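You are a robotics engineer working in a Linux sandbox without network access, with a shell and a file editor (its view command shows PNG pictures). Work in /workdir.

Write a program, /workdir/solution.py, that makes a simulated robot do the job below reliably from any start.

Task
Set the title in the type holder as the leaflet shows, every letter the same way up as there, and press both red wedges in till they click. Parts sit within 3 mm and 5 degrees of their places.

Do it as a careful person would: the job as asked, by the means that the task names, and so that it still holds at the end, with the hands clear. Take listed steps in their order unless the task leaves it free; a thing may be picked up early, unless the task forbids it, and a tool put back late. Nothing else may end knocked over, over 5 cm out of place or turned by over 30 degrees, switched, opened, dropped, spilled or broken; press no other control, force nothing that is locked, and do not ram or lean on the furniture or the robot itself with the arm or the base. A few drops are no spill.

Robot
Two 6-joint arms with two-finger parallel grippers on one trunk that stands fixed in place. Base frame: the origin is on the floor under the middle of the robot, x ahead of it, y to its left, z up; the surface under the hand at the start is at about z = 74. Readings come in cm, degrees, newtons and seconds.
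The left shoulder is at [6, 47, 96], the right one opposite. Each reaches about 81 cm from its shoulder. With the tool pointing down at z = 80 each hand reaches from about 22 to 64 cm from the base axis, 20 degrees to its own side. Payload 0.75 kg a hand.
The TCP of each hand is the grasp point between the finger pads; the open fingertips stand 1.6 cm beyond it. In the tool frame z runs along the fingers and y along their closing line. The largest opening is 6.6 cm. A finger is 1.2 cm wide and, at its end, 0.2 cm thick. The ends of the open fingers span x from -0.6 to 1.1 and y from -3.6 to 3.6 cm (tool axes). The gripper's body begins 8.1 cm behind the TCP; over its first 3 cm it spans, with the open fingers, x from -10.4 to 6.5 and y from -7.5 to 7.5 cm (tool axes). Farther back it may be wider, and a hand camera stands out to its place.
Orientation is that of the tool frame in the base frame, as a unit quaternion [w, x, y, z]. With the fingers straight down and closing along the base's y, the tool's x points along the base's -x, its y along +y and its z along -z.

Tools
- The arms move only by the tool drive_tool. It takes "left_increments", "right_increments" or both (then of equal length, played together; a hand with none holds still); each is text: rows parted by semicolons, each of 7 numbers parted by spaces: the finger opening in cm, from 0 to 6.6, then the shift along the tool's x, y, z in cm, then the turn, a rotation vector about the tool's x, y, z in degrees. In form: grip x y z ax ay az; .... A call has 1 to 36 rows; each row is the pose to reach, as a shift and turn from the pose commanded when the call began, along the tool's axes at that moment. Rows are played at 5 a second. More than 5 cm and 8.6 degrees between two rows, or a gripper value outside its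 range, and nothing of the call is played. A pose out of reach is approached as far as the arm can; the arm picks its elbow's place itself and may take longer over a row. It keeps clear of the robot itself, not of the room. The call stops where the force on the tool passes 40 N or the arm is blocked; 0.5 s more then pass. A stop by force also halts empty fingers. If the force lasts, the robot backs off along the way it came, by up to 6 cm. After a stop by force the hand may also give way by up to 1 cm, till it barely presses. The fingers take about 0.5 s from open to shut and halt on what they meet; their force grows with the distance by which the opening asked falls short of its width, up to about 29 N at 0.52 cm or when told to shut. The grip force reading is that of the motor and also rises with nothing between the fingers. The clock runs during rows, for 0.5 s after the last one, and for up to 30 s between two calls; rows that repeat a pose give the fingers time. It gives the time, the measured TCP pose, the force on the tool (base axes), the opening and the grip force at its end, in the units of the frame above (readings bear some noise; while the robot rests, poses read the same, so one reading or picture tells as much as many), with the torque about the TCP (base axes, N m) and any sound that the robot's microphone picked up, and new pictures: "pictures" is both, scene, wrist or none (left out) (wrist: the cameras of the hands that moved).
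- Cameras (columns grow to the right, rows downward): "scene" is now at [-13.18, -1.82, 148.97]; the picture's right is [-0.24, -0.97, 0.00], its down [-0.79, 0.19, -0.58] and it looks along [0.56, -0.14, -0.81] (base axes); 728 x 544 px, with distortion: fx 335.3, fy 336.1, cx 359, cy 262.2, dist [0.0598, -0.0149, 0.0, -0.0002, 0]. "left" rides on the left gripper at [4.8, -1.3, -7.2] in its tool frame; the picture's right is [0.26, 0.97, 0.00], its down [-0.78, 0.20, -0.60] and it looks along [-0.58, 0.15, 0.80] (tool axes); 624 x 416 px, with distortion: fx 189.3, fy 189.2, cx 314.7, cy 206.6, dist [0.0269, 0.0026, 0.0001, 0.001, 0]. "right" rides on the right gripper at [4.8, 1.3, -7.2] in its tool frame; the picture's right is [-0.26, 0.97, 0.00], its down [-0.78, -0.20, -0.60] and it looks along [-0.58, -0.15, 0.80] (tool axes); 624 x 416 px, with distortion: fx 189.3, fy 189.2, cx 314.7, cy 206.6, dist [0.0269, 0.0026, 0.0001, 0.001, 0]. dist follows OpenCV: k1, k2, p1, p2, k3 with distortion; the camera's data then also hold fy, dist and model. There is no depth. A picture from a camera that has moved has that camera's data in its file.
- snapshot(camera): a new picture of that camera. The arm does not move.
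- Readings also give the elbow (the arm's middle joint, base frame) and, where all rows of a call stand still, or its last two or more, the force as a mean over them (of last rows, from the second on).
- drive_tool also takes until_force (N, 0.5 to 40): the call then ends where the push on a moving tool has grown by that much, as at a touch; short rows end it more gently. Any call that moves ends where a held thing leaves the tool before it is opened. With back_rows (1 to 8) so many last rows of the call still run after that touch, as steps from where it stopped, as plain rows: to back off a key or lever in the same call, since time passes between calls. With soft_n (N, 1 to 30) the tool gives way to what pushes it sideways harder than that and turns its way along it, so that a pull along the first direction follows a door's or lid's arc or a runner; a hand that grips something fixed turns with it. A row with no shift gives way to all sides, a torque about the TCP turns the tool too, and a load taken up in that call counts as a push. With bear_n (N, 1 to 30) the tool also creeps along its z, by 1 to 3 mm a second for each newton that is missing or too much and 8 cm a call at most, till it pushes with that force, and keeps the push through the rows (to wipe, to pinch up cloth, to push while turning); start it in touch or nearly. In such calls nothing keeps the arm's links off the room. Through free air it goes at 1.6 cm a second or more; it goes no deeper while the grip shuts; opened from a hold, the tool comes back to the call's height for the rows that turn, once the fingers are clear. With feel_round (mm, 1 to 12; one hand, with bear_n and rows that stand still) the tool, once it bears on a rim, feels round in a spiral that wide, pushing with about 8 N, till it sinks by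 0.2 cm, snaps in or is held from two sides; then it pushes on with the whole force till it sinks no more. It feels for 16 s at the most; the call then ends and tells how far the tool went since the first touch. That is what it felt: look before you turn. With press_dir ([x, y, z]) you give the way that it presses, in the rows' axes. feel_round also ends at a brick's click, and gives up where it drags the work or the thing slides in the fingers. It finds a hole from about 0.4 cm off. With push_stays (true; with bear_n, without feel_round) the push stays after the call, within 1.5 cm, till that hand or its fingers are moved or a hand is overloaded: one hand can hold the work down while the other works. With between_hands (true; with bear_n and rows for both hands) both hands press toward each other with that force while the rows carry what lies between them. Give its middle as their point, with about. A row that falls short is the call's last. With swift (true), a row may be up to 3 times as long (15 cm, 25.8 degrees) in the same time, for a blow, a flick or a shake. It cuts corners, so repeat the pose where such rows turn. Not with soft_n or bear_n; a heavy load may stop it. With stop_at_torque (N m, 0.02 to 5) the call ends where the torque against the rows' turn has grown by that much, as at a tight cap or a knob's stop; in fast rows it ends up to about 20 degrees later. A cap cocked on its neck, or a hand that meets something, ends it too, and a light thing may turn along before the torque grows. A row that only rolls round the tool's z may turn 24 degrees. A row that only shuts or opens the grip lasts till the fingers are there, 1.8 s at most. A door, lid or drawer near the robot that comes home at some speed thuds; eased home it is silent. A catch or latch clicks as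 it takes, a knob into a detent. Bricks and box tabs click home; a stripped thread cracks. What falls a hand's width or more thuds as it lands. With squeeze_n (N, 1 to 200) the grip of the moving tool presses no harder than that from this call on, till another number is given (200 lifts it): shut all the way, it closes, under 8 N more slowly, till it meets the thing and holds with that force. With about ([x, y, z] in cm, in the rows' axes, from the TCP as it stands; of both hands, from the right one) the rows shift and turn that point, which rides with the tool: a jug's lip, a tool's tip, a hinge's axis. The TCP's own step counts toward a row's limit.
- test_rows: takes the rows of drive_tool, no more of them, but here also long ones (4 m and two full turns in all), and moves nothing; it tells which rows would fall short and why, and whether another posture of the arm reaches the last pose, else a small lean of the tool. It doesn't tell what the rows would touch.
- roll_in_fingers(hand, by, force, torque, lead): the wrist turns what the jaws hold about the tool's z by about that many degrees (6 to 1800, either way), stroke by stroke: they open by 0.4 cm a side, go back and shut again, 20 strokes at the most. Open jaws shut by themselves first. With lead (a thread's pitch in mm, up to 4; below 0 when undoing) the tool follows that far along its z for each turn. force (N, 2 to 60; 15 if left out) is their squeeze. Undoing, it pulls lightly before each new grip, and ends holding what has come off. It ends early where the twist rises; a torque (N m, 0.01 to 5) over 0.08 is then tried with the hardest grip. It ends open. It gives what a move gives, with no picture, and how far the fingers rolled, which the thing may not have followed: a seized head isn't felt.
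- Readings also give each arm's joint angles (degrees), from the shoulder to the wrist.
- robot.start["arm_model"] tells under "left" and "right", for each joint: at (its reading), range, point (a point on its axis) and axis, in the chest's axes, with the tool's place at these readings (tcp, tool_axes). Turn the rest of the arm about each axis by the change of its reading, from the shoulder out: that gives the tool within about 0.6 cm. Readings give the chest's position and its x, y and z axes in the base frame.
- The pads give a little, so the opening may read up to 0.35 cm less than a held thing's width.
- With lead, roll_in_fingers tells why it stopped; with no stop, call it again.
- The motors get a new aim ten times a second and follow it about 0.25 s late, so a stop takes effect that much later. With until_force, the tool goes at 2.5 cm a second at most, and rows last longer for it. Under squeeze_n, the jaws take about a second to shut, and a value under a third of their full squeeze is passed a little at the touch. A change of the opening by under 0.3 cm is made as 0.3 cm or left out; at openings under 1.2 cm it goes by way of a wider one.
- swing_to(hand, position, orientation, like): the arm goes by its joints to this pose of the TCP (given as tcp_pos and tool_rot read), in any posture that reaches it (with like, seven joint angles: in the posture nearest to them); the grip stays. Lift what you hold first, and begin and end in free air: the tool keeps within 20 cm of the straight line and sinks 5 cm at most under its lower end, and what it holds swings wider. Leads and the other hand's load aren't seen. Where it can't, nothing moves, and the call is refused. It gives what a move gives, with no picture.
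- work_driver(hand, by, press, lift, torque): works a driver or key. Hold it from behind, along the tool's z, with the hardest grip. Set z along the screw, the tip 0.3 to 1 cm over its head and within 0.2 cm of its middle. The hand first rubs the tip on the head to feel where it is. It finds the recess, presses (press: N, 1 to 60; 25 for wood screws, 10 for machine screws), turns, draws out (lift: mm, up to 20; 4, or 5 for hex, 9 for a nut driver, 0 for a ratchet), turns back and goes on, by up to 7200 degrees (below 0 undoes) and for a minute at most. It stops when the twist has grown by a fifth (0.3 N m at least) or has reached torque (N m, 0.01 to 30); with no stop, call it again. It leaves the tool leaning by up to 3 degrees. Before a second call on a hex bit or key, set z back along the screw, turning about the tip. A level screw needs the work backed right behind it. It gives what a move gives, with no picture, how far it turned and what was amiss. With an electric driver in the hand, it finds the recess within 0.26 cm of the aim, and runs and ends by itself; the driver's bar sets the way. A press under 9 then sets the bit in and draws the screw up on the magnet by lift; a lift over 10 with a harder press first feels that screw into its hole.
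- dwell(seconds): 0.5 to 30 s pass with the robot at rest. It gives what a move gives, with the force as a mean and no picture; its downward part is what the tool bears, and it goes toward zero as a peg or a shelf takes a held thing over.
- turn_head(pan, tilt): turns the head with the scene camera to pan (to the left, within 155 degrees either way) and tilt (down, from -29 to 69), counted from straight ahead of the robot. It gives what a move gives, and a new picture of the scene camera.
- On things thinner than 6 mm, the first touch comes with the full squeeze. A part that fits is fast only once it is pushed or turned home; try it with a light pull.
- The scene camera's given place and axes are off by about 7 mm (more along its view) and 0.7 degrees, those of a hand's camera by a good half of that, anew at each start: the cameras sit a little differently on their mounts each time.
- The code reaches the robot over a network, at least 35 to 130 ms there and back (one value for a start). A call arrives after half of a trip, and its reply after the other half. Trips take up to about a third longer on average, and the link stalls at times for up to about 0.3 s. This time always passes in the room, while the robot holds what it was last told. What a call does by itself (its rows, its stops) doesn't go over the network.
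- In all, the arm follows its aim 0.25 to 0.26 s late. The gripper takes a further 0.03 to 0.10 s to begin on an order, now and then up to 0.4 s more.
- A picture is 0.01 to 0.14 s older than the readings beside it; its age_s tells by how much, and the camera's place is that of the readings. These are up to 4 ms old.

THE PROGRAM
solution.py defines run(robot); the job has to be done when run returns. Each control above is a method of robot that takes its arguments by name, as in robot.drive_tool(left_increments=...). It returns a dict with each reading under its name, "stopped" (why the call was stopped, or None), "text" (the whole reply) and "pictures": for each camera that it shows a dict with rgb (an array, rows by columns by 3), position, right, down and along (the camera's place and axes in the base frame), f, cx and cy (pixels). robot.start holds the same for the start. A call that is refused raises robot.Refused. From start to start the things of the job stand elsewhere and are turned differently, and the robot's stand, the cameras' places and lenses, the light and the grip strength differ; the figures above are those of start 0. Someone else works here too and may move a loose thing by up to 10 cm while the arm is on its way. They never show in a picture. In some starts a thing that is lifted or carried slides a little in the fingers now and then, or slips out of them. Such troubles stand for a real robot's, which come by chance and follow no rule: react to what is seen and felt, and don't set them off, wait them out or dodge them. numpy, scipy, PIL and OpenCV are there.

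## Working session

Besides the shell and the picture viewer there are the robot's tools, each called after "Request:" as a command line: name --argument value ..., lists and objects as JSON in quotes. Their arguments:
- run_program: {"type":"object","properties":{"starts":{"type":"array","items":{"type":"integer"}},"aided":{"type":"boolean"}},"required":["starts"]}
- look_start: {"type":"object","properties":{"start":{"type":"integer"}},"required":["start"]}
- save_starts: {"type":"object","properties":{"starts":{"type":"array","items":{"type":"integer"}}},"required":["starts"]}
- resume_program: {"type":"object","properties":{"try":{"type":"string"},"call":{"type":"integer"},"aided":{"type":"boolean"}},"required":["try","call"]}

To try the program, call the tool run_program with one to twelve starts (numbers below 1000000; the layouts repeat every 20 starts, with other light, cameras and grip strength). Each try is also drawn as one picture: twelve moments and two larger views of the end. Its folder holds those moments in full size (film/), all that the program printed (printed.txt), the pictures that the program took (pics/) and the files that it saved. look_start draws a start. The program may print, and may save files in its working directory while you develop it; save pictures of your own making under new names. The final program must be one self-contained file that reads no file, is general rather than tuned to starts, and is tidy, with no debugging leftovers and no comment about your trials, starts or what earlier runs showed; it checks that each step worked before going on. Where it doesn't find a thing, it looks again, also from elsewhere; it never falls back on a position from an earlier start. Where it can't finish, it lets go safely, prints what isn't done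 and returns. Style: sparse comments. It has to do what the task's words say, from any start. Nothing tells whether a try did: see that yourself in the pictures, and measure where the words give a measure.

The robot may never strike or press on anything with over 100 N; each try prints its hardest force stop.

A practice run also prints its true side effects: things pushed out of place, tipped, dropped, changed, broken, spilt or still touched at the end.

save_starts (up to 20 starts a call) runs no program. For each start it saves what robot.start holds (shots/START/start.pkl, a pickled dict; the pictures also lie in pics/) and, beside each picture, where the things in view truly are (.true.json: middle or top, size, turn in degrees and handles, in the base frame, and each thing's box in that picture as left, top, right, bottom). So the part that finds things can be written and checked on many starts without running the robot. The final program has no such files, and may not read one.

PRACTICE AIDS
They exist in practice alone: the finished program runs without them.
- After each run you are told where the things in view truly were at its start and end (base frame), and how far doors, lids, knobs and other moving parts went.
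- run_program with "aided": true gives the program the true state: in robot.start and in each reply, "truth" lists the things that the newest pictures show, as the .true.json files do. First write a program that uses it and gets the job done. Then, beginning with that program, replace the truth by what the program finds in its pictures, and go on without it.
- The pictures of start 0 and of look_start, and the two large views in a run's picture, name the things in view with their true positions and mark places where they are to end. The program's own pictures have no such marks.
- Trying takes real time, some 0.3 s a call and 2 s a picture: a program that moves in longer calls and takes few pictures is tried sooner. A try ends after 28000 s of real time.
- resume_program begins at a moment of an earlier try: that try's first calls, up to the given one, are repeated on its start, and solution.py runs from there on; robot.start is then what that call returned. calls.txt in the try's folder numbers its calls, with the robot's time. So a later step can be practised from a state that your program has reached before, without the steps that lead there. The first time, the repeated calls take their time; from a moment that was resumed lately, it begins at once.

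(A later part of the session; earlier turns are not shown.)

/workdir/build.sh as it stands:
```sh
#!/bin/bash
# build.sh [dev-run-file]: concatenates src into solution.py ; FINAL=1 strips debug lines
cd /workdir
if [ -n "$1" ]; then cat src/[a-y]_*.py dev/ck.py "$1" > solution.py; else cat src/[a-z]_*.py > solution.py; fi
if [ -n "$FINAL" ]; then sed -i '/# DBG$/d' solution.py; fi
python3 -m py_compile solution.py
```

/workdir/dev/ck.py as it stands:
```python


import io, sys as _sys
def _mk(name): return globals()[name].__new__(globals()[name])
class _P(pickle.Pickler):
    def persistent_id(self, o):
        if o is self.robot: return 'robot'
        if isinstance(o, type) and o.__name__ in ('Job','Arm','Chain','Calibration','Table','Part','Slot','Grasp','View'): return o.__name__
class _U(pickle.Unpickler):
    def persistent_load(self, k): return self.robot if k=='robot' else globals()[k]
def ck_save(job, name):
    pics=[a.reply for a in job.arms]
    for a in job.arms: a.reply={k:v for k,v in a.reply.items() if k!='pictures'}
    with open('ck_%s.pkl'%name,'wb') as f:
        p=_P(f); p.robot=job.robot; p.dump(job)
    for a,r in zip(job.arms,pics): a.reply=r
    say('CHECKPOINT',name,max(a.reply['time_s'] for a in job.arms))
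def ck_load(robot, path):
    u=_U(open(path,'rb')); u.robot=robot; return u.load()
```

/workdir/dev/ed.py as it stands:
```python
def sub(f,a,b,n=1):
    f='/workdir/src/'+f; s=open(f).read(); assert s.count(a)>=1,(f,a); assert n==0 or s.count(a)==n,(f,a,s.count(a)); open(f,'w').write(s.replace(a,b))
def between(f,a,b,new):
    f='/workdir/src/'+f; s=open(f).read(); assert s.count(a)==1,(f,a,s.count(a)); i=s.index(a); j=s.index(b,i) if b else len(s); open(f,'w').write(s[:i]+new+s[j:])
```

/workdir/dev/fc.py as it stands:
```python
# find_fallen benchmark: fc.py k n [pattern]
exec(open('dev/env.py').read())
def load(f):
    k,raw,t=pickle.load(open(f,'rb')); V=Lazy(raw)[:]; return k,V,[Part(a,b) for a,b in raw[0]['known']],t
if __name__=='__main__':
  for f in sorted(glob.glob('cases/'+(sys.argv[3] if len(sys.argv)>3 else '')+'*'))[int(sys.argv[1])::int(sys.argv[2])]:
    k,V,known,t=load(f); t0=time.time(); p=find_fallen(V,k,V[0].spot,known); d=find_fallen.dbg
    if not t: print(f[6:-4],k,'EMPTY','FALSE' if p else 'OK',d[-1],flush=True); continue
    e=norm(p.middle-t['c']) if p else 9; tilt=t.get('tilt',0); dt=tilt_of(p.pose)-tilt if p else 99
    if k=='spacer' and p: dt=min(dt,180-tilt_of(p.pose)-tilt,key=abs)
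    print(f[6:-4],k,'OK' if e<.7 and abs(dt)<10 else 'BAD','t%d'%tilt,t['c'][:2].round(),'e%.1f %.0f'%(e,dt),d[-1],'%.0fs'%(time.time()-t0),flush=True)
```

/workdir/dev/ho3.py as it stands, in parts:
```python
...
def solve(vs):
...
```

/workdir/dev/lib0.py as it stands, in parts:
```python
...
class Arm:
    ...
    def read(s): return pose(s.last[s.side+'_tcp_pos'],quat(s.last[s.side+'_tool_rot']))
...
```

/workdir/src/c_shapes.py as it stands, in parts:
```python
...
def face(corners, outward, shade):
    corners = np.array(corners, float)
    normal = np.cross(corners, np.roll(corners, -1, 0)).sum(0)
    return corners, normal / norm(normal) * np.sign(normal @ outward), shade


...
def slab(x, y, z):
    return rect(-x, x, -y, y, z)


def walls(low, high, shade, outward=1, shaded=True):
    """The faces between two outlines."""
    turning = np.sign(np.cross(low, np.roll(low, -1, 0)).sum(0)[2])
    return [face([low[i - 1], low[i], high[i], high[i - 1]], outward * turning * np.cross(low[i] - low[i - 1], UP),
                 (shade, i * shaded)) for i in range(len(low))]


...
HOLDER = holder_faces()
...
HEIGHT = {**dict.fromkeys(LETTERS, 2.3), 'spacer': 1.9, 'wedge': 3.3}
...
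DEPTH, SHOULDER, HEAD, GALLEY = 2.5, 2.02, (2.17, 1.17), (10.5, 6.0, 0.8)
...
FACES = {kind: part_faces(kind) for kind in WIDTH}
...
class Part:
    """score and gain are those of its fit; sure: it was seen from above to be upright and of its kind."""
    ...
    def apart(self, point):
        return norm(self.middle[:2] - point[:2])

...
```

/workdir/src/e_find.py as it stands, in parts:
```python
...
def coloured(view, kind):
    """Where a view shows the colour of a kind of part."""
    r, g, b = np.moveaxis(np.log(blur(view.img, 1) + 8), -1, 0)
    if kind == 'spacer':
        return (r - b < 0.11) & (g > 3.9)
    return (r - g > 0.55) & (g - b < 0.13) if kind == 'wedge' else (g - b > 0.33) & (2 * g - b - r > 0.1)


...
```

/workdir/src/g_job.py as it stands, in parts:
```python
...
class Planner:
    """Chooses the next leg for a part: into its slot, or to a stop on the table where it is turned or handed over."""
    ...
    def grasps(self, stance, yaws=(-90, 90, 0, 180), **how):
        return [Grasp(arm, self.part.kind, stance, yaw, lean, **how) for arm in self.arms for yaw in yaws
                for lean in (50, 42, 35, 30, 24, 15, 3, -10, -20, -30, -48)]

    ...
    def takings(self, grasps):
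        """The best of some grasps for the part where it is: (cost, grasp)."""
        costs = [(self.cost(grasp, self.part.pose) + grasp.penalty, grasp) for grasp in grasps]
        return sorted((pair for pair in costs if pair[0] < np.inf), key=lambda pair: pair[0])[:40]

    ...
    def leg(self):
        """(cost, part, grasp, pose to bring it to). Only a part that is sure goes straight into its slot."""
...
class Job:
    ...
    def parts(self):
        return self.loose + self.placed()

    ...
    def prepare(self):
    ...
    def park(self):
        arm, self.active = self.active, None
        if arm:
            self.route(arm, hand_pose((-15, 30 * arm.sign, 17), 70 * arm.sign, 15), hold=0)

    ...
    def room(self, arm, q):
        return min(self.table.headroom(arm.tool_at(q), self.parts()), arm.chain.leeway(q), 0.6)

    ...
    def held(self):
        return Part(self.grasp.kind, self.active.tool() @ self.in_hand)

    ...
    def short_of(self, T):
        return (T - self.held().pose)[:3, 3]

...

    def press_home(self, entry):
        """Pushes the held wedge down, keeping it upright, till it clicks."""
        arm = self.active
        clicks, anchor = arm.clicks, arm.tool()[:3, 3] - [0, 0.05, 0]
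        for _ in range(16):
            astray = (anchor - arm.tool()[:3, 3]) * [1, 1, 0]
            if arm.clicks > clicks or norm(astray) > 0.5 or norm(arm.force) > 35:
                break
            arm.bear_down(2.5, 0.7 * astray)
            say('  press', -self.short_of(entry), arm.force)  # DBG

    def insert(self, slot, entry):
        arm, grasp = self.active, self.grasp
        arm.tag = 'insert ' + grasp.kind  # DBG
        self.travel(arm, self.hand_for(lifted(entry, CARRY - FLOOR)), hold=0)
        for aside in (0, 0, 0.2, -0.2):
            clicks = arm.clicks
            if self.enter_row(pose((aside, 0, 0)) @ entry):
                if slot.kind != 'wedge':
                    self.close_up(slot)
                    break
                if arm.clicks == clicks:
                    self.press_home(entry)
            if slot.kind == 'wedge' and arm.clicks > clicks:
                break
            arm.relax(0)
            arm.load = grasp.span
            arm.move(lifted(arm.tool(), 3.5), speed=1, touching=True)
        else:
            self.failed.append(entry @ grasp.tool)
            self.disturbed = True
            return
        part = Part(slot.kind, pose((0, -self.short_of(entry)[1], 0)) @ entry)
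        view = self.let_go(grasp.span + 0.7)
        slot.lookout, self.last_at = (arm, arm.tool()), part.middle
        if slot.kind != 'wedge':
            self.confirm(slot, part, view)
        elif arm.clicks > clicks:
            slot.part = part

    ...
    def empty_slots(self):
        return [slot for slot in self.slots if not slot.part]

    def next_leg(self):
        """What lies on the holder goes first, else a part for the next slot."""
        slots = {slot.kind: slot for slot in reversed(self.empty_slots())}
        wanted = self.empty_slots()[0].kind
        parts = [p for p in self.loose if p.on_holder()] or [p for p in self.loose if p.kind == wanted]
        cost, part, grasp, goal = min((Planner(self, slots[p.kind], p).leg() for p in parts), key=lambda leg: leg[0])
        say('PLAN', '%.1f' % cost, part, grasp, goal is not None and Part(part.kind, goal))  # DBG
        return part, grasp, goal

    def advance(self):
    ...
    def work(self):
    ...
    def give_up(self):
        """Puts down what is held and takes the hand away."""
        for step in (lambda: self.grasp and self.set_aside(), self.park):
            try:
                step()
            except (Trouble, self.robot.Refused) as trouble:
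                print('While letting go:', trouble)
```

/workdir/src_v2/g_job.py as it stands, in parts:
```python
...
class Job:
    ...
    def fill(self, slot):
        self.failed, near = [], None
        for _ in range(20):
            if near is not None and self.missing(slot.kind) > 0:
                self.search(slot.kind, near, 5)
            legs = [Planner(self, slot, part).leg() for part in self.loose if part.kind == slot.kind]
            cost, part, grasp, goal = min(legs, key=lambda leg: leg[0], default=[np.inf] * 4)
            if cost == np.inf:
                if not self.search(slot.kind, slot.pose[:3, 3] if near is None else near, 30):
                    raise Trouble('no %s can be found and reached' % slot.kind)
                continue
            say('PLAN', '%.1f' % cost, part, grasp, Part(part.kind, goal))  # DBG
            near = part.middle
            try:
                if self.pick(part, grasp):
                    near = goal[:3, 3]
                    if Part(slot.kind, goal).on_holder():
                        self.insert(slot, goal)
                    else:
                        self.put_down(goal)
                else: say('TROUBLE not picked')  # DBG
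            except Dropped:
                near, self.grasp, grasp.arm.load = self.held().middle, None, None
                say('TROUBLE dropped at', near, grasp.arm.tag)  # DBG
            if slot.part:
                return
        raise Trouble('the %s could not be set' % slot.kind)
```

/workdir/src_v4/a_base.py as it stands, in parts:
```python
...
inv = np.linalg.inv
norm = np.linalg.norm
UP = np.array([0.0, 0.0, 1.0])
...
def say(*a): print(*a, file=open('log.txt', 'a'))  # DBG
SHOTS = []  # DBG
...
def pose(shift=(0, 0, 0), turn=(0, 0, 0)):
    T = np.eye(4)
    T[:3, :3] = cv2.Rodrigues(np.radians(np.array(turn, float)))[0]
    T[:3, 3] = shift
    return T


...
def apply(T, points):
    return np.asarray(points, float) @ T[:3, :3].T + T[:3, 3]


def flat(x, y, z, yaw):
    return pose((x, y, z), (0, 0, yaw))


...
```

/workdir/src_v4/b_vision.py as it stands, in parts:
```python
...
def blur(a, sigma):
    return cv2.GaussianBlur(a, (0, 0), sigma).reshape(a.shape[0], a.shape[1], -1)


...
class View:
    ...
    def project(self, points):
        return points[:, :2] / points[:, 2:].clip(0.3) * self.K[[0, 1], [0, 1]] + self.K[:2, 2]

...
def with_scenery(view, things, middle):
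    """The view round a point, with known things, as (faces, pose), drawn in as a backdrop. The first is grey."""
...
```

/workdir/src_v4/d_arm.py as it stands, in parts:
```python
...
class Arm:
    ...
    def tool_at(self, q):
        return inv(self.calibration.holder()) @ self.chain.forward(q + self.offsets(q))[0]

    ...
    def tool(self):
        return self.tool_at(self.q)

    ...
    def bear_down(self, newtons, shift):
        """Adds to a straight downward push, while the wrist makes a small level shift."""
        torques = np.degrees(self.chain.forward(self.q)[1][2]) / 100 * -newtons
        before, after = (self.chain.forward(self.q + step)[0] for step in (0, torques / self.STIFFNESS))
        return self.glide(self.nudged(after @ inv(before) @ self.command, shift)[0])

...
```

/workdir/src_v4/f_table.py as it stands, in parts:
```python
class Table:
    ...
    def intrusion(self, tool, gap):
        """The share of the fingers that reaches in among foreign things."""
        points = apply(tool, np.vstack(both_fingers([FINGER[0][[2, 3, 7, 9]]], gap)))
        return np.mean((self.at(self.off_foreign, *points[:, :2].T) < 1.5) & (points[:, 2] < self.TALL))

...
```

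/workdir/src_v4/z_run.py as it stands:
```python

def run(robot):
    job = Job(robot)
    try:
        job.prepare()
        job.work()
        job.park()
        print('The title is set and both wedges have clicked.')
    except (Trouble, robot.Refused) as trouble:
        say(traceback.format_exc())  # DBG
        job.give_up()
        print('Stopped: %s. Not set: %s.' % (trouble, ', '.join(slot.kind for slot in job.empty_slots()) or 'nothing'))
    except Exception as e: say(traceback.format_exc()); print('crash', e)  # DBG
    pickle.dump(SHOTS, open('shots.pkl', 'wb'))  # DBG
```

```bash
cd /workdir && python3 - <<'EOF'
exec(open('/workdir/dev/ed.py').read())
sub('g_job.py','''        for _ in range(16):
            astray = (anchor - arm.tool()[:3, 3]) * [1, 1, 0]
            if arm.clicks > clicks or norm(astray) > 0.5 or norm(arm.force) > 35:
                break
            arm.bear_down(2.5, 0.7 * astray)
            say('  press', -self.short_of(entry), arm.force)  # DBG
''','''        for _ in range(20):
            astray = (anchor - arm.tool()[:3, 3]) * [1, 1, 0]
            if arm.clicks > clicks or norm(astray) > 0.5 or norm(arm.force) > 37 or not arm.bear_down(2.5, 0.7 * astray):
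                break
            say('  press', -self.short_of(entry), arm.force)  # DBG
''')
sub('g_job.py','def press_home(self, entry):','def press_home(self):')
sub('g_job.py','self.press_home(entry)','self.press_home()')
sub('g_job.py',"say('  press', -self.short_of(entry), arm.force)","say('  press', self.held().pose[:3, 3], arm.force)")
EOF
cat src/[a-z]_*.py | grep -v '# DBG$' > /tmp/final.py; wc /tmp/final.py; awk 'length>120{print FILENAME":"FNR": "length": "$0}' /tmp/final.py; python3 -m pyflakes /tmp/final.py 2>&1 | head -3
python3 - <<'EOF'
import ast,re,collections
s=open('/tmp/final.py').read(); t=ast.parse(s)
words=collections.Counter(re.findall(r'[A-Za-z_]\w*',s))
for n in ast.walk(t):
    if isinstance(n,(ast.FunctionDef,ast.ClassDef)) and words[n.name]<2: print('unused def',n.name)
    if isinstance(n,ast.FunctionDef):
        loads={x.id for x in ast.walk(n) if isinstance(x,ast.Name) and isinstance(x.ctx,ast.Load)}
        for x in ast.walk(n):
            if isinstance(x,ast.Name) and isinstance(x.ctx,ast.Store) and x.id not in loads and x.id!='_': print('unused local',n.name,x.id)
        for a in n.args.args:
            if a.arg not in loads and a.arg!='self': print('unused arg',n.name,a.arg)
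al={x.attr for x in ast.walk(t) if isinstance(x,ast.Attribute) and isinstance(x.ctx,ast.Load)}
for x in ast.walk(t):
    if isinstance(x,ast.Attribute) and isinstance(x.ctx,ast.Store) and x.attr not in al: print('unused attr',x.attr)
for n in t.body:
    if isinstance(n,ast.Assign):
        for x in ast.walk(n.targets[0]):
            if isinstance(x,ast.Name) and words[x.id]<2: print('unused global',x.id)
EOF
```

```text
 1861 11692 92467 /tmp/final.py
/tmp/final.py:133: 127:         upper, lower = np.arccos(np.clip((reach ** 2 + np.array([1, -1]) * (a * a - b * b)) / (2 * reach * self.bones), -1, 1))
/tmp/final.py:143: 125:         wrist = np.degrees([np.arctan2(R[1, 0], -R[2, 0]), np.arccos(np.clip(R[0, 0], -1, 1)), np.arctan2(R[0, 1], R[0, 2])])
/tmp/final.py:258: 121:         labels, table, shades = np.zeros(self.cell.shape, np.uint8), np.zeros((4, 256), np.float32), {None: 0, 'dark': 1}
/tmp/final.py:362: 122:             own = np.linalg.solve(equations[:, :3, :3] + ties, equations[:, :3] - ties @ shifts[..., None] * np.eye(7)[6])
/tmp/final.py:519: 124:         return (base + walls(slab(x, 0.34, 0), slab(x, y, 0.53), 'taper') + walls(slab(x, y, 0.53), slab(x, y, 1.3), 'side')
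/tmp/final.py:525: 127:     return faces + base + walls(slab(x, y, 0), slab(x, y, SHOULDER), 'side') + [face(high, UP, 'glyph') for _, high in strokes]
/tmp/final.py:951: 127:     return with_scenery(view, [(HOLDER, np.eye(4))] + [(FACES[p.kind], p.pose) for p in parts if p.apart(middle) < 12], middle)
/tmp/final.py:1002: 127:                 parts.append(Part(kind, flat(*top - HEIGHT[kind] * UP, yaw), (part.score + scores.max()) / 2, part.gain, True))
/tmp/final.py:1041: 134:         odd = coloured(view, kind) & ((change.mean(2) > 0.1) | (view.behind == 0) if kind == 'spacer' else norm(change, axis=2) > 0.2)
/tmp/final.py:1043: 132:         odd, free = (ndimage.map_coordinates(blur(np.float32(a), 8)[..., 0], [v, u], order=0) for a in (odd * view.free, view.free))
/tmp/final.py:1086: 122:     return Part(kind, T @ centred, found.match, found.gain) if found.gain > (400 if found.match > 0.4 else 1500) else None
/tmp/final.py:1106: 121:                              self.TALL * (self.off_foreign < 2), 4 * (x + 1 - ndimage.minimum_filter1d(backdrop, 7))], 0)
/tmp/final.py:1303: 126:                 offsets = [np.insert(uv, axis, 0) * (body - 0.3) for uv in itertools.product((-1, -0.5, 0, 0.5, 1), repeat=2)]
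/tmp/final.py:1314: 124:         touches, grips = self.takings(self.grasps(stance, range(-180, 180, 30), spot=top, play=0)), self.grasps(part.stance)
/tmp/final.py:1320: 124:             legs += [(self.ideal + 6 + cost + 40 * jam + onward + self.cost(grasp, T), grasp, T) for cost, grasp in touches]
/tmp/final.py:1562: 122:                 room = min(self.room(arm, p) for p in path) - sum(self.table.intrusion(arm.tool_at(p), 6.6) for p in path)
/tmp/final.py:1596: 141:                 seen = self.loose[self.loose.index(seen)] = Part(seen.kind, seen.pose @ flat(0, 0, 0, 180), seen.score, seen.gain, seen.sure)
/tmp/final.py:1735: 121:             if arm.clicks > clicks or norm(astray) > 0.5 or norm(arm.force) > 37 or not arm.bear_down(2.5, 0.7 * astray):
python3.13: No module named pyflakes
unused def run
unused local next_leg cost
```

```bash
cd /workdir && cp -r src src_v5 && python3 - <<'EOF'
exec(open('/workdir/dev/ed.py').read())
sub('a_base.py','''        upper, lower = np.arccos(np.clip((reach ** 2 + np.array([1, -1]) * (a * a - b * b)) / (2 * reach * self.bones), -1, 1))
''','''        cosines = (reach ** 2 + np.array([1, -1]) * (a * a - b * b)) / (2 * reach * self.bones)
        upper, lower = np.arccos(np.clip(cosines, -1, 1))
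''')
sub('a_base.py','''        wrist = np.degrees([np.arctan2(R[1, 0], -R[2, 0]), np.arccos(np.clip(R[0, 0], -1, 1)), np.arctan2(R[0, 1], R[0, 2])])
''','''        bend = np.arccos(np.clip(R[0, 0], -1, 1))
        wrist = np.degrees([np.arctan2(R[1, 0], -R[2, 0]), bend, np.arctan2(R[0, 1], R[0, 2])])
''')
sub('b_vision.py','''        labels, table, shades = np.zeros(self.cell.shape, np.uint8), np.zeros((4, 256), np.float32), {None: 0, 'dark': 1}
        eye = inv(X)[:3, 3]
''','''        labels, table = np.zeros(self.cell.shape, np.uint8), np.zeros((4, 256), np.float32)
        eye, shades = inv(X)[:3, 3], {None: 0, 'dark': 1}
''')
sub('b_vision.py','''            own = np.linalg.solve(equations[:, :3, :3] + ties, equations[:, :3] - ties @ shifts[..., None] * np.eye(7)[6])
''','''            tension = ties @ shifts[..., None] * np.eye(7)[6]
            own = np.linalg.solve(equations[:, :3, :3] + ties, equations[:, :3] - tension)
''')
sub('c_shapes.py','''        return (base + walls(slab(x, 0.34, 0), slab(x, y, 0.53), 'taper') + walls(slab(x, y, 0.53), slab(x, y, 1.3), 'side')
                + [face(slab(x, y, 1.3), UP, 'step')] + walls(slab(hx, hy, 1.3), slab(hx, hy, top - 0.125), 'head')
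''','''        return (base + walls(slab(x, 0.34, 0), slab(x, y, 0.53), 'taper')
                + walls(slab(x, y, 0.53), slab(x, y, 1.3), 'side') + [face(slab(x, y, 1.3), UP, 'step')]
                + walls(slab(hx, hy, 1.3), slab(hx, hy, top - 0.125), 'head')
''')
sub('c_shapes.py','''    return faces + base + walls(slab(x, y, 0), slab(x, y, SHOULDER), 'side') + [face(high, UP, 'glyph') for _, high in strokes]
''','''    faces += base + walls(slab(x, y, 0), slab(x, y, SHOULDER), 'side')
    return faces + [face(high, UP, 'glyph') for _, high in strokes]
''')
sub('e_find.py','''    return with_scenery(view, [(HOLDER, np.eye(4))] + [(FACES[p.kind], p.pose) for p in parts if p.apart(middle) < 12], middle)
''','''    near = [(FACES[part.kind], part.pose) for part in parts if part.apart(middle) < 12]
    return with_scenery(view, [(HOLDER, np.eye(4))] + near, middle)
''')
sub('e_find.py','''                parts.append(Part(kind, flat(*top - HEIGHT[kind] * UP, yaw), (part.score + scores.max()) / 2, part.gain, True))
''','''                score = (part.score + scores.max()) / 2
                parts.append(Part(kind, flat(*top - HEIGHT[kind] * UP, yaw), score, part.gain, True))
''')
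sub('e_find.py','''        odd = coloured(view, kind) & ((change.mean(2) > 0.1) | (view.behind == 0) if kind == 'spacer' else norm(change, axis=2) > 0.2)
        u, v = view.project(apply(inv(view.camera), points)).T
        odd, free = (ndimage.map_coordinates(blur(np.float32(a), 8)[..., 0], [v, u], order=0) for a in (odd * view.free, view.free))
''','''        changed = (change.mean(2) > 0.1) | (view.behind == 0) if kind == 'spacer' else norm(change, axis=2) > 0.2
        u, v = view.project(apply(inv(view.camera), points)).T
        odd, free = (ndimage.map_coordinates(blur(np.float32(a), 8)[..., 0], [v, u], order=0)
                     for a in (coloured(view, kind) * changed * view.free, view.free))
''')
sub('e_find.py','''    return Part(kind, T @ centred, found.match, found.gain) if found.gain > (400 if found.match > 0.4 else 1500) else None
''','''    enough = 400 if found.match > 0.4 else 1500
    return Part(kind, T @ centred, found.match, found.gain) if found.gain > enough else None
''')
sub('f_table.py','''                             self.TALL * (self.off_foreign < 2), 4 * (x + 1 - ndimage.minimum_filter1d(backdrop, 7))], 0)
''','''                             self.TALL * (self.off_foreign < 2),
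                             4 * (x + 1 - ndimage.minimum_filter1d(backdrop, 7))], 0)
''')
sub('g_job.py','''                offsets = [np.insert(uv, axis, 0) * (body - 0.3) for uv in itertools.product((-1, -0.5, 0, 0.5, 1), repeat=2)]
''','''                offsets = [np.insert(uv, axis, 0) * (body - 0.3)
                           for uv in itertools.product((-1, -0.5, 0, 0.5, 1), repeat=2)]
''')
sub('g_job.py','''        touches, grips = self.takings(self.grasps(stance, range(-180, 180, 30), spot=top, play=0)), self.grasps(part.stance)
''','''        touches = self.takings(self.grasps(stance, range(-180, 180, 30), spot=top, play=0))
        grips = self.grasps(part.stance)
''')
sub('g_job.py','''            legs += [(self.ideal + 6 + cost + 40 * jam + onward + self.cost(grasp, T), grasp, T) for cost, grasp in touches]
''','''            rest = self.ideal + 6 + 40 * jam + onward
            legs += [(cost + self.cost(grasp, T) + rest, grasp, T) for cost, grasp in touches]
''')
sub('g_job.py','''                room = min(self.room(arm, p) for p in path) - sum(self.table.intrusion(arm.tool_at(p), 6.6) for p in path)
''','''                room = min(self.room(arm, p) for p in path)
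                room -= sum(self.table.intrusion(arm.tool_at(p), 6.6) for p in path)
''')
sub('g_job.py','''                seen = self.loose[self.loose.index(seen)] = Part(seen.kind, seen.pose @ flat(0, 0, 0, 180), seen.score, seen.gain, seen.sure)
''','''                turned = Part(seen.kind, seen.pose @ flat(0, 0, 0, 180), seen.score, seen.gain, seen.sure)
                self.loose[self.loose.index(seen)] = turned
                seen = turned
''')
sub('g_job.py','''            if arm.clicks > clicks or norm(astray) > 0.5 or norm(arm.force) > 37 or not arm.bear_down(2.5, 0.7 * astray):
                break
''','''            if arm.clicks > clicks or norm(astray) > 0.5 or norm(arm.force) > 37:
                break
            if not arm.bear_down(2.5, 0.7 * astray):
                break
''')
sub('g_job.py','''        cost, part, grasp, goal = min((Planner(self, slots[p.kind], p).leg() for p in parts), key=lambda leg: leg[0])
        say('PLAN', '%.1f' % cost, part, grasp, goal is not None and Part(part.kind, goal))  # DBG
        return part, grasp, goal
''','''        legs = [Planner(self, slots[part.kind], part).leg() for part in parts]
        cost, part, grasp, goal = min(legs, key=lambda leg: leg[0]); say('PLAN', '%.1f' % cost, part, grasp, goal is not None and Part(part.kind, goal))  # DBG
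        return min(legs, key=lambda leg: leg[0])[1:]
''')
open('/workdir/src/z_run.py','w').write('''

def run(robot):
    job = Job(robot)
    try:
        job.prepare()
        job.work()
        job.park()
        print('The title is set and both wedges have clicked.')
    except Exception as trouble:
        say(traceback.format_exc())  # DBG
        job.give_up()
        print('Stopped: %s. Not set: %s.' % (trouble, ', '.join(slot.kind for slot in job.empty_slots()) or 'nothing'))
    pickle.dump(SHOTS, open('shots.pkl', 'wb'))  # DBG
''')
EOF
cat /tmp/fc0 /tmp/fc1 | wc -l; grep -v " OK" /tmp/fc0 /tmp/fc1
```

```text
38
/tmp/fc0:018_start19_02 spacer EMPTY FALSE [0.69 1.13 0.69 1.12]
/tmp/fc0:018_start2_00 wedge BAD t93 [  0. -31.] e0.8 5 [0.41 0.58 0.42 0.57] 8s
```

```bash
cd /workdir; for i in $(seq 56); do pgrep -f dev/fc.py >/dev/null || break; sleep 10; done; cat /tmp/fc0 /tmp/fc1 | wc -l
```

```text
169
```

```bash
cd /workdir && for i in $(seq 56); do pgrep -f dev/fc.py >/dev/null || break; sleep 5; done; sleep 2; cat /tmp/fcout; ./build.sh; OMP_NUM_THREADS=1 python3 dev/fc.py 0 1 024_start95_15; OMP_NUM_THREADS=1 python3 dev/fc.py 0 1 018_start2_00
```

```text
191
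018_start19_02 spacer EMPTY FALSE [0.69 1.13 0.69 1.12]
018_start2_00 wedge BAD t93 [  0. -31.] e0.8 5 [0.41 0.58 0.42 0.57] 8s
022_start83_05 C BAD t143 [2. 2.] e0.2 -54 [0.84 6.3  0.83 6.29] 9s
022_start87_01 C BAD t129 [2. 1.] e0.3 14 [0.83 4.12 0.83 4.09] 8s
022_start87_11 wedge BAD t93 [14.  8.] e2.0 11 [0.7  0.56 0.67 0.54] 5s
024_start89_03 E EMPTY FALSE [0.61 1.62 0.6  1.53]
024_start89_04 E EMPTY FALSE [0.59 3.7  0.58 3.68]
024_start89_05 E EMPTY FALSE [0.74 2.14 0.67 1.95]
024_start95_15 M OK t33 [-0. -5.] e0.1 0 [0.76 8.47 0.75 8.46] 20s
018_start2_00 wedge BAD t93 [  0. -31.] e0.8 5 [0.41 0.58 0.42 0.57] 9s
```

Request:
run_program --starts '[100,101,102,103,104,105,106,107,108,109]'

```text
start 100: the program ran to its end; ended at 683 s after 343 calls; force stops 0; side effects: none; picture: runs/025_start100/film.png
truly, at the start (base frame, cm): brass letter middle [35.1, -27.0, 76.0], turned -79.0 degrees; brass letter middle [47.5, 19.2, 76.0], turned -101.0 degrees; brass letter middle [44.5, -19.1, 76.0], turned 9.0 degrees; brass letter middle [51.2, 12.0, 76.0], turned -110.0 degrees; brass letter middle [40.8, 14.7, 76.0], turned -105.0 degrees; brass letter middle [39.2, -20.1, 76.0], turned -76.0 degrees; type spacer middle [46.0, 13.4, 75.7], turned 169.0 degrees; brass letter middle [34.0, -21.1, 76.0], turned -77.0 degrees; brass letter middle [52.7, 17.8, 76.0], turned -105.0 degrees; brass letter middle [45.6, -25.0, 76.0], turned -74.0 degrees; brass letter middle [40.3, -26.0, 76.0], turned 13.0 degrees; type spacer middle [42.3, 20.5, 75.7], turned -105.0 degrees; locking wedge middle [57.8, 16.5, 76.4], turned -109.0 degrees; locking wedge middle [50.9, -24.0, 76.4], turned -79.0 degrees; type galley middle [42.4, -22.5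, 74.4], turned -79.0 degrees; type galley middle [49.3, 15.6, 74.4], turned -105.0 degrees
truly, at the end (base frame, cm): brass letter middle [52.7, -9.5, 76.1], turned -90.0 degrees; brass letter middle [48.3, -1.6, 76.1], turned -90.0 degrees; brass letter middle [52.7, -5.5, 76.1], turned -90.0 degrees; brass letter middle [52.7, -3.5, 76.1], turned -90.0 degrees; brass letter middle [48.3, -5.9, 76.1], turned -90.0 degrees; brass letter middle [52.7, 0.0, 76.1], turned -90.0 degrees; type spacer middle [48.3, 0.1, 75.8], turned 90.0 degrees; brass letter middle [48.3, -7.9, 76.1], turned -90.0 degrees; brass letter middle [52.7, -1.7, 76.1], turned -90.0 degrees; brass letter middle [48.3, -3.9, 76.1], turned -90.0 degrees; brass letter middle [52.7, -7.6, 76.1], turned -90.0 degrees; type spacer middle [48.3, -9.7, 75.8], turned -90.0 degrees; locking wedge middle [52.7, 1.7, 76.6], turned -90.0 degrees; locking wedge middle [48.3, 1.7, 76.6], turned -90.0 degrees; type galley middle [42.4, -22.5, 74.4], turned -79.0 degrees; type galley middle [49.3, 15.6, 74.4], turned -105.0 degrees
The title is set and both wedges have clicked.

start 101: the program ran to its end; ended at 1011 s after 460 calls; force stops 0; side effects: none; picture: runs/025_start101/film.png
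truly, at the start (base frame, cm): brass letter middle [44.7, -28.7, 76.0], turned -92.0 degrees; brass letter middle [36.2, 16.6, 76.0], turned -75.0 degrees; brass letter middle [55.6, -23.1, 76.0], turned -4.0 degrees; brass letter middle [42.7, 11.8, 76.0], turned -84.0 degrees; brass letter middle [32.2, 9.7, 76.0], turned -79.0 degrees; brass letter middle [50.2, -22.9, 76.0], turned -89.0 degrees; type spacer middle [37.4, 10.7, 75.7], turned -165.0 degrees; brass letter middle [44.9, -22.7, 76.0], turned -90.0 degrees; brass letter middle [41.5, 17.6, 76.0], turned -79.0 degrees; brass letter middle [55.4, -29.1, 76.0], turned -87.0 degrees; brass letter middle [50.0, -28.9, 76.0], turned 0.0 degrees; type spacer middle [31.0, 15.6, 75.7], turned -79.0 degrees; locking wedge middle [46.8, 18.7, 76.4], turned -83.0 degrees; locking wedge middle [60.7, -29.3, 76.4], turned -92.0 degrees; type galley middle [39.5, 14.2, 74.4], turned -79.0 degrees; type galley middle [52.8, -26.0, 74.4], turned -92.0 degrees
truly, at the end (base frame, cm): brass letter middle [52.7, -9.5, 76.1], turned -90.0 degrees; brass letter middle [48.3, -1.6, 76.1], turned -90.0 degrees; brass letter middle [52.7, -5.5, 76.1], turned -90.0 degrees; brass letter middle [52.7, -3.5, 76.1], turned -90.0 degrees; brass letter middle [52.7, -1.8, 76.1], turned -90.0 degrees; brass letter middle [52.7, -0.1, 76.1], turned -90.0 degrees; type spacer middle [48.3, -9.7, 75.8], turned -90.0 degrees; brass letter middle [48.3, -7.9, 76.1], turned -90.0 degrees; brass letter middle [48.3, -5.9, 76.1], turned -90.0 degrees; brass letter middle [48.3, -3.9, 76.1], turned -90.0 degrees; brass letter middle [52.7, -7.6, 76.1], turned -90.0 degrees; type spacer middle [48.3, 0.1, 75.8], turned -90.0 degrees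; locking wedge middle [52.7, 1.7, 76.6], turned -91.0 degrees; locking wedge middle [48.3, 1.7, 76.6], turned -91.0 degrees; type galley middle [39.5, 14.2, 74.4], turned -79.0 degrees; guide block middle [53.0, -40.2, 78.3], turned 0.0 degrees
The title is set and both wedges have clicked.

start 102: the program ran to its end; ended at 878 s after 416 calls; force stops 0; side effects: none; picture: runs/025_start102/film.png
truly, at the start (base frame, cm): brass letter middle [40.3, -20.7, 76.0], turned -120.0 degrees; brass letter middle [53.9, 22.9, 76.0], turned -118.0 degrees; brass letter middle [52.5, -20.9, 76.0], turned -32.0 degrees; brass letter middle [55.3, 14.9, 76.0], turned -127.0 degrees; brass letter middle [46.2, 20.5, 76.0], turned -122.0 degrees; brass letter middle [47.9, -18.2, 76.0], turned -117.0 degrees; type spacer middle [50.7, 17.7, 75.7], turned 152.0 degrees; brass letter middle [43.3, -15.5, 76.0], turned -118.0 degrees; brass letter middle [58.5, 20.0, 76.0], turned -122.0 degrees; brass letter middle [49.5, -26.1, 76.0], turned -115.0 degrees; brass letter middle [44.8, -23.4, 76.0], turned -28.0 degrees; type spacer middle [49.3, 25.6, 75.7], turned -122.0 degrees; locking wedge middle [63.0, 17.3, 76.4], turned -126.0 degrees; locking wedge middle [54.0, -28.8, 76.4], turned -120.0 degrees; type galley middle [54.6, 18.9, 74.4], turned -122.0 degrees; type galley middle [48.7, -22.1, 74.4], turned -120.0 degrees
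truly, at the end (base frame, cm): brass letter middle [52.7, -9.5, 76.1], turned -90.0 degrees; brass letter middle [48.3, -1.6, 76.1], turned -90.0 degrees; brass letter middle [52.7, -5.5, 76.1], turned -90.0 degrees; brass letter middle [52.7, -3.5, 76.1], turned -90.0 degrees; brass letter middle [52.7, -1.8, 76.1], turned -90.0 degrees; brass letter middle [52.7, 0.0, 76.1], turned -90.0 degrees; type spacer middle [48.3, 0.1, 75.8], turned -90.0 degrees; brass letter middle [48.3, -7.9, 76.1], turned -90.0 degrees; brass letter middle [48.3, -5.9, 76.1], turned -90.0 degrees; brass letter middle [48.3, -3.9, 76.1], turned -90.0 degrees; brass letter middle [52.7, -7.6, 76.1], turned -90.0 degrees; type spacer middle [48.3, -9.7, 75.8], turned -90.0 degrees; locking wedge middle [48.3, 1.7, 76.6], turned -90.0 degrees; locking wedge middle [52.7, 1.7, 76.6], turned -91.0 degrees; guide block middle [53.0, -40.2, 78.3], turned 0.0 degrees; type galley middle [48.7, -22.1, 74.4], turned -120.0 degrees
The title is set and both wedges have clicked.

start 103: the program ran to its end; ended at 722 s after 358 calls; force stops 0; side effects: none; picture: runs/025_start103/film.png
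truly, at the start (base frame, cm): brass letter middle [41.7, -27.6, 76.0], turned -73.0 degrees; brass letter middle [39.9, 14.6, 76.0], turned -75.0 degrees; brass letter middle [50.1, -18.7, 76.0], turned 15.0 degrees; brass letter middle [46.3, 9.8, 76.0], turned -84.0 degrees; brass letter middle [35.8, 7.7, 76.0], turned -79.0 degrees; brass letter middle [45.0, -20.3, 76.0], turned -70.0 degrees; type spacer middle [41.0, 8.7, 75.7], turned -165.0 degrees; brass letter middle [39.9, -21.8, 76.0], turned -71.0 degrees; brass letter middle [45.2, 15.7, 76.0], turned -79.0 degrees; brass letter middle [51.9, -24.4, 76.0], turned -68.0 degrees; brass letter middle [46.7, -26.0, 76.0], turned 19.0 degrees; type spacer middle [34.7, 13.6, 75.7], turned -79.0 degrees; locking wedge middle [50.3, 16.7, 76.4], turned -83.0 degrees; locking wedge middle [57.0, -22.9, 76.4], turned -73.0 degrees; type galley middle [43.1, 12.2, 74.4], turned -79.0 degrees; type galley middle [48.4, -22.4, 74.4], turned -73.0 degrees
truly, at the end (base frame, cm): brass letter middle [52.7, -9.5, 76.1], turned -90.0 degrees; brass letter middle [48.3, -1.6, 76.1], turned -90.0 degrees; brass letter middle [52.7, -5.5, 76.1], turned -90.0 degrees; brass letter middle [52.7, -3.5, 76.1], turned -90.0 degrees; brass letter middle [52.7, -1.7, 76.1], turned -89.0 degrees; brass letter middle [52.7, 0.0, 76.1], turned -90.0 degrees; type spacer middle [48.3, -9.7, 75.8], turned -90.0 degrees; brass letter middle [48.3, -7.9, 76.1], turned -90.0 degrees; brass letter middle [48.3, -5.9, 76.1], turned -90.0 degrees; brass letter middle [48.3, -3.9, 76.1], turned -90.0 degrees; brass letter middle [52.7, -7.6, 76.1], turned -90.0 degrees; type spacer middle [48.3, 0.1, 75.8], turned 90.0 degrees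; locking wedge middle [52.7, 1.7, 76.6], turned -91.0 degrees; locking wedge middle [48.3, 1.7, 76.6], turned -91.0 degrees; type galley middle [43.1, 12.2, 74.4], turned -79.0 degrees; guide block middle [53.0, -40.2, 78.3], turned 0.0 degrees
The title is set and both wedges have clicked.

start 104: the program ran to its end; ended at 698 s after 360 calls; force stops 0; side effects: none; picture: runs/025_start104/film.png
truly, at the start (base frame, cm): brass letter middle [32.7, -21.0, 76.0], turned -118.0 degrees; brass letter middle [50.6, 18.2, 76.0], turned -78.0 degrees; brass letter middle [45.0, -20.7, 76.0], turned -30.0 degrees; brass letter middle [56.7, 13.0, 76.0], turned -87.0 degrees; brass letter middle [46.1, 11.6, 76.0], turned -82.0 degrees; brass letter middle [40.2, -18.2, 76.0], turned -115.0 degrees; type spacer middle [51.4, 12.3, 75.7], turned -168.0 degrees; brass letter middle [35.6, -15.7, 76.0], turned -116.0 degrees; brass letter middle [55.9, 18.9, 76.0], turned -82.0 degrees; brass letter middle [42.2, -26.0, 76.0], turned -113.0 degrees; brass letter middle [37.4, -23.5, 76.0], turned -26.0 degrees; type spacer middle [45.3, 17.5, 75.7], turned -82.0 degrees; locking wedge middle [61.2, 19.7, 76.4], turned -86.0 degrees; locking wedge middle [46.9, -28.5, 76.4], turned -118.0 degrees; type galley middle [41.2, -22.1, 74.4], turned -118.0 degrees; guide block middle [53.0, -40.2, 78.3], turned 0.0 degrees
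truly, at the end (base frame, cm): brass letter middle [52.7, -9.5, 76.1], turned -90.0 degrees; brass letter middle [48.3, -1.6, 76.1], turned -90.0 degrees; brass letter middle [52.7, -5.5, 76.1], turned -90.0 degrees; brass letter middle [52.7, -3.5, 76.1], turned -90.0 degrees; brass letter middle [52.7, -1.8, 76.1], turned -90.0 degrees; brass letter middle [52.7, -0.1, 76.1], turned -90.0 degrees; type spacer middle [48.3, 0.2, 75.8], turned 90.0 degrees; brass letter middle [48.3, -3.9, 76.1], turned -90.0 degrees; brass letter middle [48.3, -5.9, 76.1], turned -90.0 degrees; brass letter middle [48.3, -7.9, 76.1], turned -90.0 degrees; brass letter middle [52.7, -7.6, 76.1], turned -90.0 degrees; type spacer middle [48.3, -9.7, 75.8], turned -90.0 degrees; locking wedge middle [52.7, 1.6, 76.6], turned -89.0 degrees; locking wedge middle [48.3, 1.7, 76.6], turned 89.0 degrees; type galley middle [41.2, -22.1, 74.4], turned -118.0 degrees; guide block middle [53.0, -40.2, 78.3], turned 0.0 degrees
The title is set and both wedges have clicked.

start 105: the program ran to its end; ended at 698 s after 358 calls; force stops 0; side effects: none; picture: runs/025_start105/film.png
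truly, at the start (base frame, cm): brass letter middle [37.4, -21.5, 76.0], turned -112.0 degrees; brass letter middle [43.1, 17.7, 76.0], turned -81.0 degrees; brass letter middle [49.6, -20.0, 76.0], turned -24.0 degrees; brass letter middle [49.0, 12.2, 76.0], turned -90.0 degrees; brass letter middle [38.3, 11.3, 76.0], turned -85.0 degrees; brass letter middle [44.6, -18.0, 76.0], turned -109.0 degrees; type spacer middle [43.6, 11.8, 75.7], turned -171.0 degrees; brass letter middle [39.7, -15.9, 76.0], turned -110.0 degrees; brass letter middle [48.5, 18.2, 76.0], turned -85.0 degrees; brass letter middle [47.3, -25.6, 76.0], turned -107.0 degrees; brass letter middle [42.3, -23.5, 76.0], turned -20.0 degrees; type spacer middle [37.8, 17.3, 75.7], turned -85.0 degrees; locking wedge middle [53.7, 18.7, 76.4], turned -89.0 degrees; locking wedge middle [52.2, -27.6, 76.4], turned -112.0 degrees; type galley middle [45.9, -21.8, 74.4], turned -112.0 degrees; type galley middle [46.0, 15.0, 74.4], turned -85.0 degrees
truly, at the end (base frame, cm): brass letter middle [52.7, -9.5, 76.1], turned -90.0 degrees; brass letter middle [48.3, -1.6, 76.1], turned -90.0 degrees; brass letter middle [52.7, -5.5, 76.1], turned -90.0 degrees; brass letter middle [52.7, -3.5, 76.1], turned -90.0 degrees; brass letter middle [52.7, -1.8, 76.1], turned -90.0 degrees; brass letter middle [52.7, -0.1, 76.1], turned -91.0 degrees; type spacer middle [48.3, -9.7, 75.8], turned -90.0 degrees; brass letter middle [48.3, -7.9, 76.1], turned -90.0 degrees; brass letter middle [48.3, -5.9, 76.1], turned -90.0 degrees; brass letter middle [48.3, -3.9, 76.1], turned -90.0 degrees; brass letter middle [52.7, -7.6, 76.1], turned -90.0 degrees; type spacer middle [48.3, 0.2, 75.8], turned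 -90.0 degrees; locking wedge middle [52.7, 1.7, 76.6], turned -91.0 degrees; locking wedge middle [48.3, 1.7, 76.6], turned -90.0 degrees; type galley middle [46.0, 15.0, 74.4], turned -85.0 degrees; type galley middle [45.9, -21.8, 74.4], turned -112.0 degrees
The title is set and both wedges have clicked.

start 106: the program ran to its end; ended at 782 s after 386 calls; force stops 0; side effects: none; picture: runs/025_start106/film.png
truly, at the start (base frame, cm): brass letter middle [47.7, -27.2, 76.0], turned -74.0 degrees; brass letter middle [46.8, 15.8, 76.0], turned -93.0 degrees; brass letter middle [56.4, -18.5, 76.0], turned 14.0 degrees; brass letter middle [51.4, 9.2, 76.0], turned -102.0 degrees; brass letter middle [40.8, 10.5, 76.0], turned -97.0 degrees; brass letter middle [51.2, -20.0, 76.0], turned -71.0 degrees; type spacer middle [46.1, 9.8, 75.7], turned 177.0 degrees; brass letter middle [46.1, -21.4, 76.0], turned -72.0 degrees; brass letter middle [52.1, 15.1, 76.0], turned -97.0 degrees; brass letter middle [58.0, -24.3, 76.0], turned -69.0 degrees; brass letter middle [52.8, -25.8, 76.0], turned 18.0 degrees; type spacer middle [41.5, 16.4, 75.7], turned -97.0 degrees; locking wedge middle [57.4, 14.5, 76.4], turned -101.0 degrees; locking wedge middle [63.1, -22.8, 76.4], turned -74.0 degrees; type galley middle [49.1, 12.5, 74.4], turned -97.0 degrees
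truly, at the end (base frame, cm): brass letter middle [52.7, -9.5, 76.1], turned -90.0 degrees; brass letter middle [48.3, -1.6, 76.1], turned -90.0 degrees; brass letter middle [52.7, -5.5, 76.1], turned -90.0 degrees; brass letter middle [52.7, -3.5, 76.1], turned -90.0 degrees; brass letter middle [52.7, -1.8, 76.1], turned -90.0 degrees; brass letter middle [52.7, -0.1, 76.1], turned -90.0 degrees; type spacer middle [48.3, -9.7, 75.8], turned -90.0 degrees; brass letter middle [48.3, -7.9, 76.1], turned -90.0 degrees; brass letter middle [48.3, -5.9, 76.1], turned -90.0 degrees; brass letter middle [48.3, -3.9, 76.1], turned -90.0 degrees; brass letter middle [52.7, -7.6, 76.1], turned -90.0 degrees; type spacer middle [48.3, 0.2, 75.8], turned -90.0 degrees; locking wedge middle [52.7, 1.7, 76.6], turned -90.0 degrees; locking wedge middle [48.3, 1.7, 76.6], turned -90.0 degrees; guide block middle [53.0, -40.2, 78.3], turned 0.0 degrees; type galley middle [49.1, 12.5, 74.4], turned -97.0 degrees
The title is set and both wedges have clicked.

start 107: the program ran to its end; ended at 666 s after 344 calls; force stops 0; side effects: none; picture: runs/025_start107/film.png
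truly, at the start (base frame, cm): brass letter middle [36.2, -25.3, 76.0], turned -81.0 degrees; brass letter middle [43.5, 19.4, 76.0], turned -85.0 degrees; brass letter middle [45.8, -17.7, 76.0], turned 7.0 degrees; brass letter middle [49.0, 13.5, 76.0], turned -94.0 degrees; brass letter middle [38.3, 13.3, 76.0], turned -89.0 degrees; brass letter middle [40.5, -18.5, 76.0], turned -78.0 degrees; type spacer middle [43.6, 13.4, 75.7], turned -175.0 degrees; brass letter middle [35.2, -19.3, 76.0], turned -79.0 degrees; brass letter middle [48.9, 19.5, 76.0], turned -89.0 degrees; brass letter middle [46.8, -23.6, 76.0], turned -76.0 degrees; brass letter middle [41.4, -24.4, 76.0], turned 11.0 degrees; type spacer middle [38.2, 19.3, 75.7], turned -89.0 degrees; locking wedge middle [54.2, 19.6, 76.4], turned -93.0 degrees; locking wedge middle [52.0, -22.7, 76.4], turned -81.0 degrees; type galley middle [43.6, -21.0, 74.4], turned -81.0 degrees; type galley middle [46.2, 16.5, 74.4], turned -89.0 degrees
truly, at the end (base frame, cm): brass letter middle [52.7, -9.5, 76.1], turned -90.0 degrees; brass letter middle [48.3, -1.6, 76.1], turned -90.0 degrees; brass letter middle [52.7, -5.5, 76.1], turned -90.0 degrees; brass letter middle [52.7, -3.5, 76.1], turned -90.0 degrees; brass letter middle [52.7, -1.8, 76.1], turned -90.0 degrees; brass letter middle [52.7, 0.0, 76.1], turned -90.0 degrees; type spacer middle [48.3, 0.2, 75.8], turned -91.0 degrees; brass letter middle [48.3, -7.9, 76.1], turned -90.0 degrees; brass letter middle [48.3, -5.9, 76.1], turned -90.0 degrees; brass letter middle [48.3, -3.9, 76.1], turned -90.0 degrees; brass letter middle [52.7, -7.6, 76.1], turned -90.0 degrees; type spacer middle [48.3, -9.7, 75.8], turned -90.0 degrees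; locking wedge middle [52.7, 1.7, 76.6], turned -90.0 degrees; locking wedge middle [48.3, 1.7, 76.6], turned 90.0 degrees; type galley middle [46.2, 16.5, 74.4], turned -89.0 degrees; type galley middle [43.6, -21.0, 74.4], turned -81.0 degrees
The title is set and both wedges have clicked.

start 108: the program ran to its end; ended at 753 s after 384 calls; force stops 0; side effects: none; picture: runs/025_start108/film.png
truly, at the start (base frame, cm): brass letter middle [36.6, -28.5, 76.0], turned -70.0 degrees; brass letter middle [47.6, 20.5, 76.0], turned -108.0 degrees; brass letter middle [44.6, -19.2, 76.0], turned 18.0 degrees; brass letter middle [50.4, 13.0, 76.0], turned -117.0 degrees; brass letter middle [40.5, 16.9, 76.0], turned -112.0 degrees; brass letter middle [39.5, -21.1, 76.0], turned -67.0 degrees; type spacer middle [45.4, 15.0, 75.7], turned 162.0 degrees; brass letter middle [34.5, -22.9, 76.0], turned -68.0 degrees; brass letter middle [52.6, 18.5, 76.0], turned -112.0 degrees; brass letter middle [46.6, -24.8, 76.0], turned -65.0 degrees; brass letter middle [41.6, -26.7, 76.0], turned 22.0 degrees; type spacer middle [42.7, 22.5, 75.7], turned -112.0 degrees; locking wedge middle [57.5, 16.6, 76.4], turned -116.0 degrees; locking wedge middle [51.6, -23.0, 76.4], turned -70.0 degrees; type galley middle [43.1, -22.9, 74.4], turned -70.0 degrees; type galley middle [49.0, 16.8, 74.4], turned -112.0 degrees
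truly, at the end (base frame, cm): brass letter middle [52.7, -9.5, 76.1], turned -90.0 degrees; brass letter middle [48.3, -1.6, 76.1], turned -90.0 degrees; brass letter middle [52.7, -5.5, 76.1], turned -90.0 degrees; brass letter middle [52.7, -3.5, 76.1], turned -90.0 degrees; brass letter middle [48.3, -5.9, 76.1], turned -90.0 degrees; brass letter middle [52.7, -0.1, 76.1], turned -89.0 degrees; type spacer middle [48.3, 0.1, 75.8], turned 90.0 degrees; brass letter middle [48.3, -7.9, 76.1], turned -90.0 degrees; brass letter middle [52.7, -1.8, 76.1], turned -90.0 degrees; brass letter middle [48.3, -3.9, 76.1], turned -90.0 degrees; brass letter middle [52.7, -7.6, 76.1], turned -90.0 degrees; type spacer middle [48.3, -9.7, 75.8], turned -90.0 degrees; locking wedge middle [48.3, 1.7, 76.6], turned -91.0 degrees; locking wedge middle [52.7, 1.7, 76.6], turned -90.0 degrees; type galley middle [43.1, -22.9, 74.4], turned -70.0 degrees; type galley middle [49.0, 16.8, 74.4], turned -112.0 degrees
The title is set and both wedges have clicked.

start 109: the program ran to its end; ended at 782 s after 388 calls; force stops 0; side effects: none; picture: runs/025_start109/film.png
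truly, at the start (base frame, cm): brass letter middle [47.8, -30.3, 76.0], turned -63.0 degrees; brass letter middle [37.6, 17.0, 76.0], turned -59.0 degrees; brass letter middle [54.5, -20.0, 76.0], turned 25.0 degrees; brass letter middle [45.2, 14.1, 76.0], turned -68.0 degrees; brass letter middle [35.6, 9.3, 76.0], turned -63.0 degrees; brass letter middle [49.7, -22.5, 76.0], turned -60.0 degrees; type spacer middle [40.3, 11.7, 75.7], turned -149.0 degrees; brass letter middle [45.0, -24.9, 76.0], turned -61.0 degrees; brass letter middle [42.4, 19.5, 76.0], turned -63.0 degrees; brass letter middle [57.3, -25.3, 76.0], turned -58.0 degrees; brass letter middle [52.5, -27.8, 76.0], turned 29.0 degrees; type spacer middle [32.9, 14.6, 75.7], turned -63.0 degrees; locking wedge middle [47.2, 21.9, 76.4], turned -67.0 degrees; locking wedge middle [62.0, -22.9, 76.4], turned -63.0 degrees; type galley middle [41.4, 15.6, 74.4], turned -63.0 degrees; type galley middle [53.5, -23.9, 74.4], turned -63.0 degrees
truly, at the end (base frame, cm): brass letter middle [52.7, -9.5, 76.1], turned -90.0 degrees; brass letter middle [48.3, -1.6, 76.1], turned -90.0 degrees; brass letter middle [52.7, -5.5, 76.1], turned -90.0 degrees; brass letter middle [52.7, -3.5, 76.1], turned -90.0 degrees; brass letter middle [52.7, -1.8, 76.1], turned -90.0 degrees; brass letter middle [52.7, -0.1, 76.1], turned -90.0 degrees; type spacer middle [48.3, -9.7, 75.8], turned -90.0 degrees; brass letter middle [48.3, -7.9, 76.1], turned -90.0 degrees; brass letter middle [48.3, -5.9, 76.1], turned -90.0 degrees; brass letter middle [48.3, -3.9, 76.1], turned -90.0 degrees; brass letter middle [52.7, -7.6, 76.1], turned -90.0 degrees; type spacer middle [48.3, 0.2, 75.8], turned 90.0 degrees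; locking wedge middle [52.7, 1.7, 76.6], turned -90.0 degrees; locking wedge middle [48.3, 1.7, 76.6], turned -90.0 degrees; type galley middle [41.4, 15.6, 74.4], turned -63.0 degrees; guide block middle [53.0, -40.2, 78.3], turned 0.0 degrees
The title is set and both wedges have clicked.
```

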